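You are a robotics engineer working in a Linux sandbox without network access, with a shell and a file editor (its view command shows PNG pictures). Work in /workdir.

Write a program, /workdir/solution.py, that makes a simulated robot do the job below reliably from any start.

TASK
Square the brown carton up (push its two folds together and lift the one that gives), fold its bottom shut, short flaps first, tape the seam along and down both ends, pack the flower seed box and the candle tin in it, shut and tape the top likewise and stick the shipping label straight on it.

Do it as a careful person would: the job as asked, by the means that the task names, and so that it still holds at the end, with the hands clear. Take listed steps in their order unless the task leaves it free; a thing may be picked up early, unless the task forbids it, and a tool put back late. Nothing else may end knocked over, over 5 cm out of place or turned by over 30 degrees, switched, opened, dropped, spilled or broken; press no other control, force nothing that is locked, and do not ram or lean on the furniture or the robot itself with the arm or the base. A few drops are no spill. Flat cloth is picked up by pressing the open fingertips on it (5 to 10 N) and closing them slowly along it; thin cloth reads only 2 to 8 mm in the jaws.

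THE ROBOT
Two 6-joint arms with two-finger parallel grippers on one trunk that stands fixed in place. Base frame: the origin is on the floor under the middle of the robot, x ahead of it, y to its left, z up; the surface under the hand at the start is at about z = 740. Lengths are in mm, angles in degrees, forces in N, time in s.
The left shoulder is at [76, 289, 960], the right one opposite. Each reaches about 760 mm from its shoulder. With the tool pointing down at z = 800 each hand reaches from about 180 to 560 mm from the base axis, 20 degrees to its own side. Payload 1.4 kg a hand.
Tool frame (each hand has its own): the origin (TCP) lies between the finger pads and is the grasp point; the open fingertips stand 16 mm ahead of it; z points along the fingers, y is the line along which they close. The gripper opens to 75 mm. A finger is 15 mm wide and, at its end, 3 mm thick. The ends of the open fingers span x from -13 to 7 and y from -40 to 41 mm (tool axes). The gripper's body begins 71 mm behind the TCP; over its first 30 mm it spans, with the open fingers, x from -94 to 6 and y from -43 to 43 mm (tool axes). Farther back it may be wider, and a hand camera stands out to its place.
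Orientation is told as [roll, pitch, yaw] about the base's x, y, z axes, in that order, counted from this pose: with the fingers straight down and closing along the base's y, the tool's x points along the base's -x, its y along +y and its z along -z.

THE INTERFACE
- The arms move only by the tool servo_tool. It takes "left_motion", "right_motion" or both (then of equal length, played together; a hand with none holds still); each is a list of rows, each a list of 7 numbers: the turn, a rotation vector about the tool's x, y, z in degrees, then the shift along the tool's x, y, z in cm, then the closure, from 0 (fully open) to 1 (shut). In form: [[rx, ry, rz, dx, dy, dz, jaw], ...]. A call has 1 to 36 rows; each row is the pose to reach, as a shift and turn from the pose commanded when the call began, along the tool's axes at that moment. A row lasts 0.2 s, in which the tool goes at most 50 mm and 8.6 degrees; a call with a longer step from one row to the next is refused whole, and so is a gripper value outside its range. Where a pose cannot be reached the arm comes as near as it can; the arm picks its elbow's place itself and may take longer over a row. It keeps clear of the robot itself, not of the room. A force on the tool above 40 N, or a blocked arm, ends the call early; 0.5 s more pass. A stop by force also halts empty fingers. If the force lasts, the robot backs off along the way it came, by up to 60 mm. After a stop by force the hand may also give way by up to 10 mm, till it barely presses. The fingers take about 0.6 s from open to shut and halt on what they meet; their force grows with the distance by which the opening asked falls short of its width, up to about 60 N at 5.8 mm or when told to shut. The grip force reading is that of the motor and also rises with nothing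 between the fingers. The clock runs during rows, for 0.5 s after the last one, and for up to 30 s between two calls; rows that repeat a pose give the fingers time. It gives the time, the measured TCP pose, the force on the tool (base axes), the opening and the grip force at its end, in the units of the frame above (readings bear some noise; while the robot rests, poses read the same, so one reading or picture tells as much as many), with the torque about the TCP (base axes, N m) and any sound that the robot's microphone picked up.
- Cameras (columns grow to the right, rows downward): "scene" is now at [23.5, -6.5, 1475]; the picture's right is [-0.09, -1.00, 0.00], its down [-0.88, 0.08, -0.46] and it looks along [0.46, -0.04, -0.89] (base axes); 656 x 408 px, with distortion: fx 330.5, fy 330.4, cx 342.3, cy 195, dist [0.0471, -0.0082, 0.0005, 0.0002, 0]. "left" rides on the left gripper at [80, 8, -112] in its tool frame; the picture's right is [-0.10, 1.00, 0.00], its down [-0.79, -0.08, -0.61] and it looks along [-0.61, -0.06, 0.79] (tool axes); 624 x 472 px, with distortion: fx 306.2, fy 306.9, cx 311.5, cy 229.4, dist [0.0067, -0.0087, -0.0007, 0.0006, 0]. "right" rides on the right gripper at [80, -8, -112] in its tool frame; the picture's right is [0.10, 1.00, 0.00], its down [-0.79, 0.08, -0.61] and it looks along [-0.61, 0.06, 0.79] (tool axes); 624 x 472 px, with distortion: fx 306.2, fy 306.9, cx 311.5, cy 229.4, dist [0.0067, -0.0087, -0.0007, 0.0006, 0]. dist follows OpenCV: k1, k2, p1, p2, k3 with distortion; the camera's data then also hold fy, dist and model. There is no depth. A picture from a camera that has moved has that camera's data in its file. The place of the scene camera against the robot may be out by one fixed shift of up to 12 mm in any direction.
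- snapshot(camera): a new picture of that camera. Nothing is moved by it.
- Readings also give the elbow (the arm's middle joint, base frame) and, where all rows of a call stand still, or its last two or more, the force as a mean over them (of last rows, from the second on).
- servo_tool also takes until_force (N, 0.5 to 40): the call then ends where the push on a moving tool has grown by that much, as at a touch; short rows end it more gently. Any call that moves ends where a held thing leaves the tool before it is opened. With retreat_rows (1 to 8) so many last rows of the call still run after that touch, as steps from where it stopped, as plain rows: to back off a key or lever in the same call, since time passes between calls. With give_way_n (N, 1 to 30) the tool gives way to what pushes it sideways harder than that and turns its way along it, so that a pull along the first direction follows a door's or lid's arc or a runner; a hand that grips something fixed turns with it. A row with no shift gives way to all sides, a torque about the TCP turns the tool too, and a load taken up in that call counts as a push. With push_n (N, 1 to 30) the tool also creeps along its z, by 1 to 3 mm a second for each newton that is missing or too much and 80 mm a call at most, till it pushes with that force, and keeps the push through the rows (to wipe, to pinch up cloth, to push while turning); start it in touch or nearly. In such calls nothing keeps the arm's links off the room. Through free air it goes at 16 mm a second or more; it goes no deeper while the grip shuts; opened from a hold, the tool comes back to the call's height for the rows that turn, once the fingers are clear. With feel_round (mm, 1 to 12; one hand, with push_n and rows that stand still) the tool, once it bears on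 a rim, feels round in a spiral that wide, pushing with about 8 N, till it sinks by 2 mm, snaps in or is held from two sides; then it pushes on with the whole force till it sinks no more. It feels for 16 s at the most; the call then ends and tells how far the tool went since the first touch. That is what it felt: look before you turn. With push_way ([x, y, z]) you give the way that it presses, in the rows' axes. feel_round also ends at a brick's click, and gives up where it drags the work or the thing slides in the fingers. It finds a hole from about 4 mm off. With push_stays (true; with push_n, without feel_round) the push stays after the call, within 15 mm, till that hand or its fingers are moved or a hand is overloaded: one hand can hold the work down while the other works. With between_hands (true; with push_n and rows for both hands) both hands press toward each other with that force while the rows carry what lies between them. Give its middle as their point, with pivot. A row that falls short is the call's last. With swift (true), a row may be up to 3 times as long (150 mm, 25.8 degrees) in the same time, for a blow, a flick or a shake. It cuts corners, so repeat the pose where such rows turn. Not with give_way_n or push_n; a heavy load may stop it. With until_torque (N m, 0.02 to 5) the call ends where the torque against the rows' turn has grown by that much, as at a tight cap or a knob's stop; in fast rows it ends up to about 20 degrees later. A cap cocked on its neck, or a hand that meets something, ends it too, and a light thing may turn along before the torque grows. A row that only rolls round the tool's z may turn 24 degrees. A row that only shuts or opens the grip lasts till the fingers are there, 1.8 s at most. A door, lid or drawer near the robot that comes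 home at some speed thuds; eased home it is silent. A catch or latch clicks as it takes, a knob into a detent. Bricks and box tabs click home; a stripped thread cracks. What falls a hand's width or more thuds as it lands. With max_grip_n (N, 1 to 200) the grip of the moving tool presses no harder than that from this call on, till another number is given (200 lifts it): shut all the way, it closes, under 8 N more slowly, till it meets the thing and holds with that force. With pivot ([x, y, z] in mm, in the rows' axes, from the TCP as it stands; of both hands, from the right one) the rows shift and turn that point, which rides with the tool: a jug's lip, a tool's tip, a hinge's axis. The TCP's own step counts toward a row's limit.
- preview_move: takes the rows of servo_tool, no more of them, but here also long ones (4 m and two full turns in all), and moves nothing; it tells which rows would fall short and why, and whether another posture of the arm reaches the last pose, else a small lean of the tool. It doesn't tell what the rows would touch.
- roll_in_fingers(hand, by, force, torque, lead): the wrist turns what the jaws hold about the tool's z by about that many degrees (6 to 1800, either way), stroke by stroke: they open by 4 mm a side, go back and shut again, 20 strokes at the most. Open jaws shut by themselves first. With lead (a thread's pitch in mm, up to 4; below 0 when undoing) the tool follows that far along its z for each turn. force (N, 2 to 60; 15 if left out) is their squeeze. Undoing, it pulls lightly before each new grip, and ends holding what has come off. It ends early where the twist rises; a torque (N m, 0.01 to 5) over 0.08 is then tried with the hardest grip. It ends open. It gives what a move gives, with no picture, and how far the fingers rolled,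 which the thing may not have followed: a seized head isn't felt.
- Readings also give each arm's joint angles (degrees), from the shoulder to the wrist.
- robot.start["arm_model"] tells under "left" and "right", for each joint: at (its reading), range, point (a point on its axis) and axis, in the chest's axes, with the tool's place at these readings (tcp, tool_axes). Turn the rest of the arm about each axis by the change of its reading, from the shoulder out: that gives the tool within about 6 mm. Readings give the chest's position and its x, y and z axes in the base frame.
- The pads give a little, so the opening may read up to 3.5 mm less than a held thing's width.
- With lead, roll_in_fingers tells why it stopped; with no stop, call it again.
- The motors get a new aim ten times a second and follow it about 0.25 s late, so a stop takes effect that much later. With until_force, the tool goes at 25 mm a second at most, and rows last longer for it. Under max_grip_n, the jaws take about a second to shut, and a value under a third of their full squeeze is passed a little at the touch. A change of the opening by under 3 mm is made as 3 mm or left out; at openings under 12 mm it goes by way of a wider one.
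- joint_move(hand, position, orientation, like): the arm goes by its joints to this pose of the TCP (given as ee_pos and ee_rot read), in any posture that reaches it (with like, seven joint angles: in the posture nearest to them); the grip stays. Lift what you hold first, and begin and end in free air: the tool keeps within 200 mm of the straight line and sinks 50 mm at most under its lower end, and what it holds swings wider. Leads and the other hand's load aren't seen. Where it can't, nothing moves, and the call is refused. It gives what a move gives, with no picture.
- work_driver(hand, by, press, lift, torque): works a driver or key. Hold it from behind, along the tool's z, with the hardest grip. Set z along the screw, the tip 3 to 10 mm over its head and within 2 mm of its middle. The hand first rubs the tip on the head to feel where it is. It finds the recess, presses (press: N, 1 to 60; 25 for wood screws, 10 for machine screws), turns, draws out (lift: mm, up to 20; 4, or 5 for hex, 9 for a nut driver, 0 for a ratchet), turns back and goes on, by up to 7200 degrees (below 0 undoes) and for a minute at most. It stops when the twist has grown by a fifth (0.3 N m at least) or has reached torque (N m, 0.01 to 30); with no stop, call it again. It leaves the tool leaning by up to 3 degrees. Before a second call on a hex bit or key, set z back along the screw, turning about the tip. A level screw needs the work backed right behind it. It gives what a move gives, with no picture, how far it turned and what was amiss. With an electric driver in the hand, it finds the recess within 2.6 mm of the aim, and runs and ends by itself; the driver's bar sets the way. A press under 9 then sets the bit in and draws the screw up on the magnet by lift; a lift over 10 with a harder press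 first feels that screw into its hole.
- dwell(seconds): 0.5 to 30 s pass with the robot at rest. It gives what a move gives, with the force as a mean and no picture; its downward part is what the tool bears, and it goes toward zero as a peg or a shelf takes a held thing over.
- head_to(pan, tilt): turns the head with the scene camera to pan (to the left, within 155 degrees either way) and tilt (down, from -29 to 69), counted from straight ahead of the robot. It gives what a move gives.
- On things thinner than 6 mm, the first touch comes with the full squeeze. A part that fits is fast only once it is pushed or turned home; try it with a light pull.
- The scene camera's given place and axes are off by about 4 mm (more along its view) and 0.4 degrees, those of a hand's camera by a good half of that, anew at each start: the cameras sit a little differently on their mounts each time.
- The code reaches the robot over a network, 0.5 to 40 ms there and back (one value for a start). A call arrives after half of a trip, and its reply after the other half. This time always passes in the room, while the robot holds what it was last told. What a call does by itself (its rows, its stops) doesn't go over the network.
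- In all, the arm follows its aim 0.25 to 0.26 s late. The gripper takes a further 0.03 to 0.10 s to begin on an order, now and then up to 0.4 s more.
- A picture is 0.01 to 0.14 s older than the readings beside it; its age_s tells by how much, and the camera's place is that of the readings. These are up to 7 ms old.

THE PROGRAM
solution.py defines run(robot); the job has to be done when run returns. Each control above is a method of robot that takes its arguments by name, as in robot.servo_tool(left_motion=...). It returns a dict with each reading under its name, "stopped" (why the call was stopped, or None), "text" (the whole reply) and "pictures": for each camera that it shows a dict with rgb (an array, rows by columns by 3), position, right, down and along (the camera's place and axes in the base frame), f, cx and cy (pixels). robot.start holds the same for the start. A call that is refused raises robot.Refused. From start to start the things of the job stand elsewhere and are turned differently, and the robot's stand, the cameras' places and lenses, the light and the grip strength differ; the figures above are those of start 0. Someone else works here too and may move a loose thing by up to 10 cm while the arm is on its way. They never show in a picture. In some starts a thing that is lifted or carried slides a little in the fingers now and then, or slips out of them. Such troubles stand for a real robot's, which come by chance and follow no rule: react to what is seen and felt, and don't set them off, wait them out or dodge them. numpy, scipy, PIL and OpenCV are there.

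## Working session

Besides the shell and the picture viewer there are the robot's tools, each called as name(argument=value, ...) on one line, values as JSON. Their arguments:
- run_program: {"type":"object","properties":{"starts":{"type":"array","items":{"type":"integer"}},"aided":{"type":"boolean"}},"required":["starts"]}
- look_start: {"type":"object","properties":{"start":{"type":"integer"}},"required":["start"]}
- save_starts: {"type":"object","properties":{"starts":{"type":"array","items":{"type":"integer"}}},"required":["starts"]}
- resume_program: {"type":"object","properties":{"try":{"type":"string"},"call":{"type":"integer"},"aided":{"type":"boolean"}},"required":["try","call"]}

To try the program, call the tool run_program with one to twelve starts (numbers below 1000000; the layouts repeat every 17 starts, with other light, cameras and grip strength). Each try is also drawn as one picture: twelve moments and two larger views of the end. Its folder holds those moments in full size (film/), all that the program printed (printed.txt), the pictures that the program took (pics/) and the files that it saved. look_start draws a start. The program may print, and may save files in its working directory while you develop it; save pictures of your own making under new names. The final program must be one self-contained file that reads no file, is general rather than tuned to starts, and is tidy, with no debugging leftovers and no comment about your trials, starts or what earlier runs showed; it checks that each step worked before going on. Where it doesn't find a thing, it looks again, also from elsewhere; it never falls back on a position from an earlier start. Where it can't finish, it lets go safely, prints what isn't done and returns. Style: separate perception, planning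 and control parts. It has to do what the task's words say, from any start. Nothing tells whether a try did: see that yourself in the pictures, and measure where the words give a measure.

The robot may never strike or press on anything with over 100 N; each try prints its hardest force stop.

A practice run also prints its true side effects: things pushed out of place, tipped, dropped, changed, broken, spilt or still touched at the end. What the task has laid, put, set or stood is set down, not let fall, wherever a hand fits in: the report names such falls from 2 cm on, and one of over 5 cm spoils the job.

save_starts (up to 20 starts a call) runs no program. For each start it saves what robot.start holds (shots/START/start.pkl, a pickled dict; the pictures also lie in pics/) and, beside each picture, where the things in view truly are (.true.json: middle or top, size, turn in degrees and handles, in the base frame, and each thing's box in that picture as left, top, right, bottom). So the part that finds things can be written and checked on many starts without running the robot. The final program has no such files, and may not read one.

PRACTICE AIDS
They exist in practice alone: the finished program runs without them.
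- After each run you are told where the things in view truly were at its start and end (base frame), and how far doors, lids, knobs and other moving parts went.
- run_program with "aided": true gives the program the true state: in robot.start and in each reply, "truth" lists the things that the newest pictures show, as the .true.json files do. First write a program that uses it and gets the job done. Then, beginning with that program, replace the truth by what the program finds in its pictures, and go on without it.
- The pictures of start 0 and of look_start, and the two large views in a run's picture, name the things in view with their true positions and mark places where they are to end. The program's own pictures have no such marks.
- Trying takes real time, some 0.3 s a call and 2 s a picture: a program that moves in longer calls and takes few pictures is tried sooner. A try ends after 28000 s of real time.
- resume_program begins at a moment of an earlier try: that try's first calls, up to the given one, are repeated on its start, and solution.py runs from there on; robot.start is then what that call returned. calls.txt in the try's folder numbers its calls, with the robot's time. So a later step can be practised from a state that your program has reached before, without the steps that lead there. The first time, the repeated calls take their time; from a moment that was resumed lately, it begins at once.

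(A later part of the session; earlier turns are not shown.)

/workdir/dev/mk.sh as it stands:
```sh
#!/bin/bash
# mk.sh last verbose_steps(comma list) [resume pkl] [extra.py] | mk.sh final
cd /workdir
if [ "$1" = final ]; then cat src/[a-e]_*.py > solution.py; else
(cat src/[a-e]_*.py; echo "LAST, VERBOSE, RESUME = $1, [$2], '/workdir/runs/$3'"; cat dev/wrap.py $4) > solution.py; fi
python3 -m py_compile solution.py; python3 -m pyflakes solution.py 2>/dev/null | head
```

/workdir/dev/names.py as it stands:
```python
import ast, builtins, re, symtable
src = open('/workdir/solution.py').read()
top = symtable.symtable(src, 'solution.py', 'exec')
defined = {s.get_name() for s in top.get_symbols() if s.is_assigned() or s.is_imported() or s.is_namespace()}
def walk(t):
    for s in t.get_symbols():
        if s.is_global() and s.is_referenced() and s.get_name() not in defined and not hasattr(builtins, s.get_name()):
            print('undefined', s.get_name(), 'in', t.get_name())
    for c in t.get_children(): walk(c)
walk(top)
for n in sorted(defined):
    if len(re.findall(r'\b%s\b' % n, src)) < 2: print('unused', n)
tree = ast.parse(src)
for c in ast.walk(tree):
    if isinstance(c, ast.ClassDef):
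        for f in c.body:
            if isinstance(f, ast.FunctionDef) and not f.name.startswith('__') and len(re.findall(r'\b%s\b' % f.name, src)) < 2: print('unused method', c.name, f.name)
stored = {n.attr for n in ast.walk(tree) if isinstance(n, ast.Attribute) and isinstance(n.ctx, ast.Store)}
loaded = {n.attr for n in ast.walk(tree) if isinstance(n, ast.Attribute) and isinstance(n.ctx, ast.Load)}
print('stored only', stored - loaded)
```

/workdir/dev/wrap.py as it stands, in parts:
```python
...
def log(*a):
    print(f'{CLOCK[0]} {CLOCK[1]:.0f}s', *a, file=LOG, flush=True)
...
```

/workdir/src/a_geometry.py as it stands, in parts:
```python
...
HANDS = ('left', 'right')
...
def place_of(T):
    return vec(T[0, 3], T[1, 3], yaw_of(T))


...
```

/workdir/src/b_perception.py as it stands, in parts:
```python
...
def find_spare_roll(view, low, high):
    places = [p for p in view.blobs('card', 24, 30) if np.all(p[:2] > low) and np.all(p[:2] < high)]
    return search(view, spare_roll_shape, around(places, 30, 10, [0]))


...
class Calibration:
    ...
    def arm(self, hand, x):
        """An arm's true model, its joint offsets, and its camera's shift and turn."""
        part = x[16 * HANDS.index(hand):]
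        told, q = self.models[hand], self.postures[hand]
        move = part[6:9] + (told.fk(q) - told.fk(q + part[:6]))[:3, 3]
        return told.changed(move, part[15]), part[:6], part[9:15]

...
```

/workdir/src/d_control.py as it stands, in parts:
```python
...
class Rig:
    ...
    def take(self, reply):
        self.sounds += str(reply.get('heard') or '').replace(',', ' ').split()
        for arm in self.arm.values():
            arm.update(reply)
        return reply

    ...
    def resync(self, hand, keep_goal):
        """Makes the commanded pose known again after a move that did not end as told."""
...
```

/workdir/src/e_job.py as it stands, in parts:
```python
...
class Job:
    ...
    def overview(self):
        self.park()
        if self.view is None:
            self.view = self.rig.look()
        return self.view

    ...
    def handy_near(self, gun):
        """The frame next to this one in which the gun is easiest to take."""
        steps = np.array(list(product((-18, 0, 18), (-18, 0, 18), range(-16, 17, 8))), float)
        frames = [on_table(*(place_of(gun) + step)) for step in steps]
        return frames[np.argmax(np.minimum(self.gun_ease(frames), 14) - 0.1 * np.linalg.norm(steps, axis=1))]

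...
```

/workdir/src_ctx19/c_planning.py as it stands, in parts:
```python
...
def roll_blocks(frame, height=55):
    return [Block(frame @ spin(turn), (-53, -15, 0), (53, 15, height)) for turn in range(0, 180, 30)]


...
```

resume_program(try="136_start175", call=422)

```text
start 175: the program ran to its end; ended at 805 s after 355 calls; force stops 0; side effects: none; picture: runs/142_start175/film.png
truly, at the start (base frame, mm): brown carton middle [475.0, -182.0, 742.0], turned -65.0 degrees; flower seed box middle [421.0, 6.0, 760.0], turned 166.0 degrees; brown carton inside top [435.0, -201.0, 818.0], turned -65.0 degrees; candle tin middle [580.0, 129.0, 761.0], turned 157.0 degrees; shipping label middle [657.0, -62.0, 815.0], turned -60.0 degrees; brown carton left bottom flap middle [383.0, -186.0, 748.0], turned to 0.0 degrees (shut 90.0, open 0.0); brown carton front bottom flap middle [395.0, -220.0, 742.0], turned to 0.0 degrees (shut 90.0, open 0.0); brown carton left wall middle [460.0, -150.0, 748.0], turned to 2.0 degrees (shut 90.0, open 0.0); brown carton back bottom flap middle [459.0, -355.0, 751.0], turned to 0.0 degrees (shut 90.0, open 0.0); brown carton left top flap middle [537.0, -114.0, 748.0], turned to 0.0 degrees (shut 90.0, open 0.0); brown carton back wall middle [539.0, -317.0, 751.0], turned to 178.0 degrees (shut 90.0, open 0.0); brown carton front top flap middle [555.0, -144.0, 742.0], turned to 0.0 degrees (shut 90.0, open 0.0); brown carton back top flap middle [620.0, -279.0, 751.0], turned to 0.0 degrees (shut 90.0, open 0.0); spare tape roll middle [485.0, 255.0, 764.0], turned -90.0 degrees; label feeder middle [679.0, -49.0, 777.0], turned -60.0 degrees
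truly, at the end (base frame, mm): brown carton middle [426.0, -54.0, 866.0], turned -177.0 degrees; flower seed box middle [379.0, 206.0, 760.0], turned -160.0 degrees; brown carton inside top [429.0, -131.0, 911.0], turned -177.0 degrees; candle tin middle [539.0, 172.0, 761.0], turned 63.0 degrees; shipping label middle [657.0, -62.0, 815.0], turned -60.0 degrees; spare tape roll middle [485.0, 255.0, 764.0], turned -90.0 degrees; brown carton back wall middle [432.0, -208.0, 866.0], turned to 90.3 degrees (shut 90.0, open 0.0); brown carton right wall middle [317.0, -136.0, 866.0], turned to 89.7 degrees (shut 90.0, open 0.0); brown carton right bottom flap middle [355.0, -134.0, 913.0], turned to 90.0 degrees (shut 90.0, open 0.0); brown carton back bottom flap middle [430.0, -169.0, 917.0], turned to 90.3 degrees (shut 90.0, open 0.0); brown carton front bottom flap middle [427.0, -92.0, 917.0], turned to 90.3 degrees (shut 90.0, open 0.0); brown carton right top flap middle [317.0, -136.0, 782.0], turned to -0.0 degrees (shut 90.0, open 0.0)
truly, parts that move: brown carton left bottom flap turns from 90 (shut) to 0 (open) degrees: 0 at the start, 0 to 90 on the way, 90 at the end; brown carton front bottom flap turns from 90 (shut) to 0 (open) degrees: 0 at the start, 0 to 90.3 on the way, 90.3 at the end; brown carton left wall turns from 90 (shut) to 0 (open) degrees: 2 at the start, 2 to 2 on the way, 2 at the end; brown carton back bottom flap turns from 90 (shut) to 0 (open) degrees: 0 at the start, 0 to 90.3 on the way, 90.3 at the end; brown carton left top flap turns from 90 (shut) to 0 (open) degrees: 0 at the start, 0 to 0 on the way, 0 at the end; brown carton back wall turns from 90 (shut) to 0 (open) degrees: 178 at the start, 90.2 to 178 on the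 way, 90.3 at the end; brown carton front top flap turns from 90 (shut) to 0 (open) degrees: 0 at the start, 0 to 1.9 on the way, 1.9 at the end; brown carton back top flap turns from 90 (shut) to 0 (open) degrees: 0 at the start, 0 to 1.5 on the way, 1.5 at the end
[10:422] end [777, 804.8]
```

```bash
cd /workdir && grep -v " roll \|held_up" runs/142_start175/log.txt | cut -c1-150 | head -60
```

```text
422 500s == step 10 tape the bottom
423 500s find carton [ 424.6 -130.7    1.3] [91. 81. 50. 54.] q0.92
423 500s find tape gun [ 591.9 -659.1    2.9] [0.] q0.76
433 508s approach right tape gun [ 600.  -656.8    3. ]
447 519s grip right 22.2 17.9 -1,1,2
455 527s insist 2N 8/7,-1,4
464 534s find tape gun [ 506.9 -533.9  -35. ] [0.] q0.69
474 540s approach right tape gun [ 512.6 -537.7  -34.9]
490 552s grip right 39.2 57.9 -1,4,-2
501 569s find tape gun [ 531.8 -443.6    2.4] [1.] q0.71
507 574s approach right tape gun [ 535.5 -440.7    3. ]
521 585s grip right 21.8 15.3 3,-2,2
523 589s insist 0N 2/-2,1,1
531 597s messed
532 597s find carton [ 425.  -130.9    1.4] [91. 83. 51. 54.] q0.92
532 597s find tape gun [ 523.2 -477.8   50.3] [1.] q0.72
538 606s approach right tape gun [ 519.8 -473.8   53.1]
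551 616s grip right 21.8 18.0 0,-1,3
557 624s insist 1N 4/-3,-2,0
566 630s find carton [ 424.8 -130.9    1.3] [91. 82. 51. 54.] q0.92
566 630s find tape gun [ 529.5 -515.2  -21.1] [1.] q0.68
576 638s approach right tape gun [ 536.2 -516.   -21. ]
588 649s grip right 39.2 58.0 -3,0,-2
599 665s find carton [ 424.7 -130.9    1.4] [91. 80. 50. 54.] q0.92
599 665s find tape gun [ 489.  -599.5  -56.6] [0.] q0.62
605 671s approach right tape gun [ 494.7 -609.2  -56.7]
619 679s STOP stopped in row 2 (right hand): the held thing left the tool; the commanded pose is now the measured one ('right', '462,-579,763', '3,-36
620 680s RESYNC right
622 682s grip right 21.8 15.0 -2,4,-3
624 684s grip right 21.8 57.1 -2,3,-3
639 707s   refit q0.60 d19
639 707s roller off [ 3.1 -4.9  4.1]
640 707s   refit q0.91 d1
777 805s find carton [ 426.2 -130.8    1.8] [91. 92. 83. 88.] q0.96
777 805s tape length 67
777 805s find tape gun [ 563.2 -659.7  -13.1] [0.] q0.74
777 805s !! end [777, 804.8]
```

```bash
cd /workdir; for s in 163 174 170; do echo == $s; head -c 300 runs/129_start$s/printed.txt; echo; grep -n "STOP" -A9 runs/129_start$s/log.txt | cut -c1-130 | head -14; done
```

```text
== 163
[0:0] [1:6] [2:51] [3:51] [4:90] [5:123] [6:145] [7:192] [8:241] [9:261] [10:415] trouble: stopped in row 28 (right hand): the held thing left the tool
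trouble: the tape gun is not to be seen
trouble: the tape gun is not to be seen
trouble: the tape gun is not to be seen
trouble: the tape gun is not
198:581 628s STOP stopped in row 28 (right hand): the held thing left the tool; the commanded pose is now the measured one ('right
199-581 628s HEARD thud
200-582 629s RESYNC right
201-582 629s !! trouble: stopped in row 28 (right hand): the held thing left the tool
202-594 640s held_up 0,4,3
203-596 643s held_up 0,0,0
204-597 643s find carton [ 433.3 -138.8    1.1] [88. 89. 86. 90.] q0.94
205-597 643s tape length 67
206-606 651s !! trouble: the tape gun is not to be seen
207-607 651s find carton [ 433.3 -138.7    1.1] [88. 88. 87. 90.] q0.94
== 174
[0:0] [1:6] [2:52] [3:52] [4:88] [5:88] [6:140] [7:185] [8:234] [9:260] [10:414] [11:588] [12:648] [13:690] [14:736] [15:990] trouble: stopped in row 26 (right hand): the held thing left the tool
trouble: the tape gun is not to be seen
trouble: the tape gun is not to be seen
trouble: the tape gun is
368:1149 1108s STOP stopped in row 26 (right hand): the held thing left the tool; the commanded pose is now the measured one ('rig
369-1149 1108s HEARD thud
370-1150 1108s RESYNC right
371-1150 1108s !! trouble: stopped in row 26 (right hand): the held thing left the tool
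372-1162 1119s held_up -1,0,0
373-1164 1122s held_up 0,3,3
374-1165 1122s find carton [ 429.5 -107.9   12.9] [93. 88. 89. 86.] q0.94
375-1165 1122s tape length 67
376-1174 1130s !! trouble: the tape gun is not to be seen
377-1175 1130s find carton [ 429.5 -108.1   12.9] [94. 89. 89. 88.] q0.94
== 170
[0:0] [1:6] [2:53] [3:53] [4:90] [5:131] [6:153] [7:200] [8:253] [9:275] [10:445] trouble: stopped in row 2 (right hand): the held thing left the tool
trouble: the tape gun is out of reach
trouble: the tape gun has been moved
trouble: the left hand has come down on something
trouble: the tape gun is
196:592 612s STOP stopped in row 2 (right hand): the held thing left the tool; the commanded pose is now the measured one ('left',
197-592 612s HEARD snap, thud
198-593 612s RESYNC right
199-594 613s RESYNC left
200-594 613s !! trouble: stopped in row 2 (right hand): the held thing left the tool
201-606 625s held_up -1,2,-2
202-608 629s held_up 2,0,0
203-609 629s find carton [ 434.9 -125.7    0.8] [91. 78. 86. 60.] q0.87
204-609 629s tape length 19
205-616 636s find tape gun [238.9 205.  -54.6] [] q0.48
```

```bash
cd /workdir && cat > dev/x_after.py <<'E'
def fixup(job):
    job.rig.take(job.rig.robot.start); job.view = None
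    for h in HANDS: job.rig.resync(h, False); job.rig.arm[h].gap = job.rig.arm[h].width
    job.flaps, job.strips, job.gun_stowed = (88, 90, 90), 1, True
    if job.gun_home is None: job.gun_home = job.handy_near(job.gun)
    s = find_spare_roll(job.overview(), (0, -999), job.gun[:2, 3] + (110, -80)); job.clutter += roll_blocks(s.frame)
    log('home', place_of(job.gun_home), 'roll', place_of(s.frame))
E
dev/mk.sh 11 "" 129_start163/state10.pkl dev/x_after.py
```

```text
(no output)
```

resume_program(try="129_start163", call=596)

```text
start 163: the program ran to its end; ended at 676 s after 31 calls; force stops 0; side effects: none; picture: runs/143_start163/film.png
truly, at the start (base frame, mm): brown carton middle [335.0, -187.0, 742.0], turned -99.0 degrees; flower seed box middle [255.0, 47.0, 760.0], turned 131.0 degrees; brown carton inside top [291.0, -179.0, 818.0], turned -99.0 degrees; candle tin middle [417.0, 144.0, 761.0], turned 163.0 degrees; shipping label middle [525.0, 116.0, 815.0], turned -76.0 degrees; brown carton left wall middle [341.0, -152.0, 748.0], turned to 2.0 degrees (shut 90.0, open 0.0); brown carton left top flap middle [425.0, -165.0, 748.0], turned to 0.0 degrees (shut 90.0, open 0.0); brown carton front top flap middle [423.0, -201.0, 742.0], turned to 0.0 degrees (shut 90.0, open 0.0); brown carton left bottom flap middle [257.0, -138.0, 748.0], turned to 0.0 degrees (shut 90.0, open 0.0); brown carton front bottom flap middle [248.0, -172.0, 742.0], turned to 0.0 degrees (shut 90.0, open 0.0); brown carton back wall middle [312.0, -334.0, 751.0], turned to 178.0 degrees (shut 90.0, open 0.0); brown carton back top flap middle [399.0, -349.0, 751.0], turned to 0.0 degrees (shut 90.0, open 0.0); brown carton back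 bottom flap middle [224.0, -320.0, 751.0], turned to 0.0 degrees (shut 90.0, open 0.0); label feeder middle [550.0, 122.0, 777.0], turned -76.0 degrees; spare tape roll middle [335.0, 355.0, 764.0], turned -90.0 degrees; spare printer roll middle [555.0, 325.0, 780.0], turned -90.0 degrees
truly, at the end (base frame, mm): brown carton middle [365.0, 36.0, 866.0], turned -179.0 degrees; flower seed box middle [344.0, 230.0, 760.0], turned 180.0 degrees; brown carton inside top [366.0, -41.0, 911.0], turned -179.0 degrees; candle tin middle [459.0, 218.0, 761.0], turned 111.0 degrees; shipping label middle [525.0, 116.0, 815.0], turned -76.0 degrees; spare tape roll middle [335.0, 355.0, 764.0], turned -90.0 degrees; brown carton front bottom flap middle [365.0, -3.0, 917.0], turned to 90.3 degrees (shut 90.0, open 0.0); brown carton right bottom flap middle [289.0, -44.0, 913.0], turned to 90.0 degrees (shut 90.0, open 0.0); brown carton right wall middle [251.0, -43.0, 866.0], turned to 87.4 degrees (shut 90.0, open 0.0); brown carton front top flap middle [365.0, 35.0, 778.0], turned to 1.1 degrees (shut 90.0, open 0.0); spare tape roll middle [415.0, -755.0, 764.0], turned -90.0 degrees; brown carton right top flap middle [251.0, -42.0, 782.0], turned to 0.0 degrees (shut 90.0, open 0.0); spare printer roll middle [555.0, 325.0, 780.0], turned -90.0 degrees; brown carton left bottom flap middle [436.0, -39.0, 913.0], turned to 90.1 degrees (shut 90.0, open 0.0); brown carton back bottom flap middle [360.0, -80.0, 917.0], turned to 90.3 degrees (shut 90.0, open 0.0); label feeder middle [550.0, 122.0, 777.0], turned -76.0 degrees
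truly, parts that move: brown carton left wall turns from 90 (shut) to 0 (open) degrees: 2 at the start, 2 to 135 on the way, 87.4 at the end; brown carton left top flap turns from 90 (shut) to 0 (open) degrees: 0 at the start, 0 to 12.2 on the way, 1.2 at the end; brown carton front top flap turns from 90 (shut) to 0 (open) degrees: 0 at the start, -2.7 to 8.5 on the way, 1.1 at the end; brown carton left bottom flap turns from 90 (shut) to 0 (open) degrees: 0 at the start, 0 to 145.6 on the way, 90.1 at the end; brown carton front bottom flap turns from 90 (shut) to 0 (open) degrees: 0 at the start, -0.5 to 90.3 on the way, 90.3 at the end; brown carton back wall turns from 90 (shut) to 0 (open) degrees: 178 at the start, 45 to 178 on the way, 92.6 at the end; brown carton back top flap turns from 90 (shut) to 0 (open) degrees: 0 at the start, -7.4 to 9.8 on the way, -1.2 at the end; brown carton back bottom flap turns from 90 (shut) to 0 (open) degrees: 0 at the start, -14.9 to 90.3 on the way, 90.3 at the end
[10:418] trouble: the tape gun is out of reach
trouble: the tape gun is out of reach
trouble: the tape gun is out of reach
trouble: the tape gun is out of reach
trouble: the tape gun is out of reach
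end [446, 669.1]
```

```bash
cd /workdir && grep -v " roll -\?[0-9]\|held_up\|find carton\|tape length" runs/143_start163/log.txt | cut -c1-130 | head -40; dev/mk.sh 17 "" 129_start174/state15.pkl dev/x_after.py
```

```text
416 644s RESYNC left
417 644s RESYNC right
418 644s home [ 442.2 -559.8   13.8] roll [ 404.5 -767.1   14.4]
418 644s == step 10 tape the bottom
418 644s find tape gun [ 697.6 -367.3  -87.3] [1.] q0.63
427 653s   refit q0.93 d0
442 669s find tape gun [ 700.4 -365.8  -85. ] [1.] q0.72
442 669s !! trouble: the tape gun is out of reach
443 669s find tape gun [ 700.4 -365.1  -84.9] [1.] q0.72
443 669s !! trouble: the tape gun is out of reach
444 669s find tape gun [ 700.1 -365.2  -84.9] [1.] q0.72
444 669s !! trouble: the tape gun is out of reach
445 669s find tape gun [ 699.8 -365.   -84.8] [1.] q0.72
445 669s !! trouble: the tape gun is out of reach
446 669s find tape gun [ 700.4 -364.7  -84.9] [1.] q0.71
446 669s !! trouble: the tape gun is out of reach
446 669s !! end [446, 669.1]
```

resume_program(try="129_start174", call=1164)

```text
start 174: the program ran to its end; ended at 1258 s after 141 calls; force stops 0; side effects: none; picture: runs/144_start174/film.png
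truly, at the start (base frame, mm): brown carton middle [399.0, -160.0, 742.0], turned -95.0 degrees; flower seed box middle [315.0, 69.0, 760.0], turned 167.0 degrees; brown carton inside top [355.0, -156.0, 818.0], turned -95.0 degrees; candle tin middle [388.0, 216.0, 761.0], turned 12.0 degrees; shipping label middle [567.0, 91.0, 815.0], turned -122.0 degrees; brown carton front bottom flap middle [311.0, -152.0, 742.0], turned to 0.0 degrees (shut 90.0, open 0.0); brown carton left bottom flap middle [318.0, -117.0, 748.0], turned to 0.0 degrees (shut 90.0, open 0.0); brown carton back bottom flap middle [297.0, -301.0, 751.0], turned to 0.0 degrees (shut 90.0, open 0.0); brown carton left wall middle [402.0, -125.0, 748.0], turned to 2.0 degrees (shut 90.0, open 0.0); brown carton back wall middle [385.0, -310.0, 751.0], turned to 178.0 degrees (shut 90.0, open 0.0); brown carton front top flap middle [488.0, -169.0, 742.0], turned to 0.0 degrees (shut 90.0, open 0.0); brown carton left top flap middle [487.0, -133.0, 748.0], turned to 0.0 degrees (shut 90.0, open 0.0); brown carton back top flap middle [473.0, -318.0, 751.0], turned to 0.0 degrees (shut 90.0, open 0.0); label feeder middle [589.0, 77.0, 777.0], turned -122.0 degrees; spare tape roll middle [385.0, 355.0, 764.0], turned -90.0 degrees; green tape gun middle [468.0, -521.0, 769.0], turned 5.0 degrees
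truly, at the end (base frame, mm): brown carton middle [365.0, -105.0, 792.0], turned 176.0 degrees; shipping label middle [367.0, -1.0, 845.0], turned -94.0 degrees; spare tape roll middle [385.0, 355.0, 764.0], turned -90.0 degrees; brown carton back wall middle [369.0, 49.0, 792.0], turned to 92.6 degrees (shut 90.0, open 0.0); brown carton back top flap middle [367.0, 11.0, 843.0], turned to 90.3 degrees (shut 90.0, open 0.0); brown carton right top flap middle [294.0, -21.0, 839.0], turned to 90.0 degrees (shut 90.0, open 0.0); brown carton right wall middle [256.0, -20.0, 792.0], turned to 87.4 degrees (shut 90.0, open 0.0); brown carton back bottom flap middle [367.0, 11.0, 742.0], turned to 90.0 degrees (shut 90.0, open 0.0); spare tape roll middle [465.0, -755.0, 764.0], turned -90.0 degrees; brown carton front top flap middle [368.0, -67.0, 843.0], turned to 90.2 degrees (shut 90.0, open 0.0); brown carton left top flap middle [441.0, -34.0, 839.0], turned to 90.0 degrees (shut 90.0, open 0.0)
truly, parts that move: brown carton front bottom flap turns from 90 (shut) to 0 (open) degrees: 0 at the start, -1 to 90.3 on the way, 90 at the end; brown carton left bottom flap turns from 90 (shut) to 0 (open) degrees: 0 at the start, 0 to 144.1 on the way, 89.7 at the end; brown carton back bottom flap turns from 90 (shut) to 0 (open) degrees: 0 at the start, -11.2 to 90.3 on the way, 90 at the end; brown carton left wall turns from 90 (shut) to 0 (open) degrees: 2 at the start, 2 to 135 on the way, 87.4 at the end; brown carton back wall turns from 90 (shut) to 0 (open) degrees: 178 at the start, 45 to 178 on the way, 92.6 at the end; brown carton front top flap turns from 90 (shut) to 0 (open) degrees: 0 at the start, -0.6 to 90.3 on the way, 90.2 at the end; brown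 carton left top flap turns from 90 (shut) to 0 (open) degrees: 0 at the start, 0 to 148.5 on the way, 90 at the end; brown carton back top flap turns from 90 (shut) to 0 (open) degrees: 0 at the start, -2.9 to 90.3 on the way, 90.3 at the end
[15:993] trouble: the tape gun is out of reach
trouble: the tape gun is out of reach
trouble: the tape gun is out of reach
trouble: the tape gun is out of reach
trouble: the tape gun is out of reach
[16:1021] end [1131, 1257.6]
```

```bash
cd /workdir && grep -v " roll -\?[0-9]\|held_up\|tape length" runs/144_start174/log.txt | cut -c1-130 | head -60
```

```text
991 1123s RESYNC left
992 1124s RESYNC right
993 1124s home [ 463.4 -522.5    5.4] roll [ 463.3 -762.2    4.8]
993 1124s == step 15 tape the top
993 1124s find carton [ 429.2 -108.    12.9] [93. 89. 90. 86.] q0.94
993 1124s find tape gun [ 730.4 -170.2  -95.1] [1.] q0.53
1002 1133s   refit q0.95 d1
1017 1149s find tape gun [ 731.3 -170.8  -94.3] [1.] q0.54
1017 1149s !! trouble: the tape gun is out of reach
1018 1149s find tape gun [ 731.  -170.7  -94.9] [1.] q0.54
1018 1149s !! trouble: the tape gun is out of reach
1019 1149s find tape gun [ 731.4 -170.9  -94.8] [1.] q0.54
1019 1149s !! trouble: the tape gun is out of reach
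1020 1149s find tape gun [ 731.5 -170.6  -94.4] [1.] q0.53
1020 1149s !! trouble: the tape gun is out of reach
1021 1149s find tape gun [ 731.1 -170.5  -95.3] [1.] q0.54
1021 1149s !! trouble: the tape gun is out of reach
1021 1149s == step 16 stick the label on
1022 1149s find carton [360.9 -21.8   0.1] [92. 88. 80. 83.] q0.96
1022 1149s find shipping label [563.4  89.7 -32.5] [] q0.89
1028 1169s approach left shipping label [562.3  89.8 -32.9]
1030 1170s label [564.9  88.7 -31.9] z -4.2
1044 1179s grip left 0.3 51.9 -6,2,-10
1049 1188s find carton [363.3 -28.7  -3.4] [92. 88. 81. 84.] q0.95
1131 1258s find carton [363.6 -28.5  -3.7] [92. 91. 82. 84.] q0.64
1131 1258s !! end [1131, 1257.6]
```

```bash
cd /workdir && cp -r src src_ctx20 && cat dev/mk.sh && dev/mk.sh final && python3 dev/names.py; awk 'length > 140' solution.py; wc solution.py; diff <(cat src_ctx19/*.py) <(cat src/*.py)
```

```text
#!/bin/bash
# mk.sh last verbose_steps(comma list) [resume pkl] [extra.py] | mk.sh final
cd /workdir
if [ "$1" = final ]; then cat src/[a-e]_*.py > solution.py; else
(cat src/[a-e]_*.py; echo "LAST, VERBOSE, RESUME = $1, [$2], '/workdir/runs/$3'"; cat dev/wrap.py $4) > solution.py; fi
python3 -m py_compile solution.py; python3 -m pyflakes solution.py 2>/dev/null | head
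stored only set()
  2891  17579 142090 solution.py
38a39,42
> class OutOfReach(Trouble):
>     """A move was not made because an arm would have fallen short or lacked room."""
> 
> 
358c362
<         near = (np.abs(places[:, 0] - 500) < 350) & (np.abs(places[:, 1]) < 850)
---
>         near = (np.abs(places[:, 0] - 500) < 350) & (np.abs(places[:, 1] + 100) < 850)
641,642c645,647
< def find_spare_roll(view):
<     return search(view, spare_roll_shape, around([p for p in view.blobs('card', 24, 30) if p[0] < 600 and p[1] > 150], 30, 10, [0]))
---
> def find_spare_roll(view, low, high):
>     places = [p for p in view.blobs('card', 24, 30) if np.all(p[:2] > low) and np.all(p[:2] < high)]
>     return search(view, spare_roll_shape, around(places, 30, 10, [0]))
1351a1357,1380
> def rolling_way(*points):
>     """Hand poses at the handle of a flipped gun, which moves and swings a little to the right as it is rolled over."""
>     return np.array([pose((-86, -16.5 - aside, z), rz(-swing) @ rx(lean) @ dipped(0, 64)) for aside, swing, z, lean in points])
> 
> 
> TO_HANDLE = rolling_way((-40, -5, 105, -58), (-40, -5, 75, -60), (-30, 0, 35, -64), (5, 0, 35, -64))
> ROLLING = rolling_way((8, 2, 50, -58), (12, 4, 70, -40), (18, 8, 86, -15), (25, 12, 88, 5), (32, 16, 86, 28), (40, 20, 68, 52),
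>                       (46, 22, 52, 65))
> OFF_HANDLE = rolling_way((52, 24, 37, 65), (95, 30, 62, 62), (98, 30, 130, 45))
> 
> 
> def rolling_place(arm, gun, obstacles):
>     """The frame from which a flipped gun is best rolled over; its own, if that will do."""
>     frames = np.array([gun, *[on_table(*place) for place in product(range(430, 571, 20), range(-600, -399, 25), range(-30, 11, 5))]])
>     ease = comfort(arm, frames[:, None] @ np.vstack([TO_HANDLE, ROLLING[1::2], OFF_HANDLE]), hand_balls(55), obstacles).min(1)
>     swept = np.array([[apply(frame @ pose((0, y, 0), rz(yaw)), GUN_BALLS[:, :3]) for y, yaw in ((10, 15), (-85, -28))] for frame in frames])
>     ease = np.min([ease, *[(obstacle.distance(swept) - GUN_BALLS[:, 3]).min((1, 2)) for obstacle in obstacles]], 0)
>     if ease[0] > np.clip(ease.max() - 12, 3, 8) and gun[0, 3] > 410:
>         return gun
>     if ease.max() < 7:
>         raise OutOfReach('there is no room to turn the tape gun over')
>     return frames[1 + np.argmax(ease[1:] - [0.01 * apart(gun, frame) for frame in frames[1:]])]
> 
> 
1516,1519d1544
< class OutOfReach(Trouble):
<     """A move was not made because an arm would have fallen short."""
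< 
< 
2159c2184,2186
<         rolls = (find_spare_roll(self.overview()), 55, 0.4), (find_printer_roll(self.overview()), 85, 0.6)
---
>         rolls = [(find_spare_roll(self.overview(), (0, 150), (600, 999)), 55, 0.4), (find_printer_roll(self.overview()), 85, 0.6)]
>         if self.gun is not None:
>             rolls.append((find_spare_roll(self.overview(), (0, -999), self.gun[:2, 3] + (110, -80)), 55, 0.6))
2525a2553,2555
>     def round_gun(self):
>         return [*self.tall, *self.carton_blocks(), *BODY]
> 
2527,2528c2557
<         lifted = shift(0, 0, 35) @ np.array(frames) @ GUN_GRIP
<         return comfort(self.rig.right, lifted, GUN_IN_HAND, [*self.tall, *self.carton_blocks(), *BODY])
---
>         return comfort(self.rig.right, shift(0, 0, 35) @ np.array(frames) @ GUN_GRIP, GUN_IN_HAND, self.round_gun())
2542,2544c2571,2573
<     def drag_gun(self, goal):
<         """Drags the gun by its handle toward a frame, as far as one grip allows."""
<         rig = self.rig
---
>     def drag_gun(self, goal, shape):
>         """Drags the gun by its handle toward a frame, as far as one grip allows; flipped, its plate covers the handle's root."""
>         rig, grips = self.rig, HANDLE_GRIPS[(shape is gun_shape) | (HANDLE_GRIPS[:, 0, 3] < -90)]
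2546,2547c2575
<         ease = {hand: comfort(arm, frames @ HANDLE_GRIPS[:, None], hand_balls(55), [*self.tall, *self.carton_blocks(), *BODY])
<                 for hand, arm in rig.arm.items()}
---
>         ease = {hand: comfort(arm, frames @ grips[:, None], hand_balls(55), self.round_gun()) for hand, arm in rig.arm.items()}
2549c2577
<         worth = {hand: least[hand].clip(min=0).mean(1) - 20 * np.abs(HANDLE_GRIPS[:, 2, 1]) for hand in HANDS}
---
>         worth = {hand: least[hand].clip(min=0).mean(1) - 20 * np.abs(grips[:, 2, 1]) for hand in HANDS}
2552c2580
<         grip, way = HANDLE_GRIPS[i], frames[2:][least[hand][i, 2:] > 2]
---
>         grip, way = grips[i], frames[2:][least[hand][i, 2:] > 2]
2555c2583
<         self.grip_gun(hand, grip)
---
>         self.grip_gun(hand, grip, shape)
2561a2590,2605
>     def roll_gun_over(self):
>         """Slips a fingertip under the flipped gun's handle and rolls the gun over on the table."""
>         rig = self.rig
>         gun = self.approach('right', 'tape gun', flipped_gun_shape, self.gun, OVER_GUN @ GUN_GRIP, 55)
>         rig.move(dict(right=list(gun @ TO_HANDLE[:2])), 15, 5)
>         rig.settle('right')
>         rig.move(dict(right=gun @ TO_HANDLE[2]), 10, push=dict(right=-1.5 * Z))
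>         rig.move(dict(right=gun @ TO_HANDLE[3]), 6, push=dict(right=-1 * Z - 1.5 * gun[:3, 1]))
>         rig.press(2, right=0 * Z)
>         if not 30 < rig.grip('right', 200) < 45:
>             raise Trouble('the tape gun is not between the fingers')
>         rig.move(dict(right=list(gun @ ROLLING)), 8, 4)
>         rig.right.gripping = False
>         rig.move(dict(right=gun @ OFF_HANDLE[0]), rows=6, gaps=dict(right=np.linspace(36, 55, 6)))
>         rig.move(dict(right=list(gun @ OFF_HANDLE[1:])), 12)
> 
2563c2607
<         """Tells whether the gun lies so that it can be taken for taping; if not, drags it toward that."""
---
>         """Tells whether the gun lies so that it can be taken for taping; if not, drags it toward that or turns it over."""
2566,2567d2609
<         if flipped:
<             raise Trouble('the tape gun lies upside down')
2569a2612,2615
>         if flipped:
>             place = rolling_place(self.rig.right, self.gun, [*self.round_gun(), *self.clutter])
>             self.roll_gun_over() if place is self.gun else self.drag_gun(place, flipped_gun_shape)
>             return False
2575c2621
<         self.drag_gun(self.gun_home)
---
>         self.drag_gun(self.gun_home, gun_shape)
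2587,2588c2633,2634
<     def grip_gun(self, hand, grip):
<         rig, in_view = self.rig, gun_shape if grip[0, 2] > 0 else handle_shape
---
>     def grip_gun(self, hand, grip, shape):
>         rig, in_view = self.rig, shape if grip[0, 2] > 0 else handle_shape
2591c2637
<         if not 12 < rig.grip(hand, 18) < 36:
---
>         if not 12 < rig.grip(hand, 18) < 36 + 10 * abs(grip[2, 1]):
2596c2642
<         self.grip_gun('right', GUN_GRIP)
---
>         self.grip_gun('right', GUN_GRIP, gun_shape)
2820c2866
<         for _ in range(14):
---
>         for _ in range(20):
```

```bash
cd /workdir && cp solution.py tmp/final_145.py
```

```text
(no output)
```

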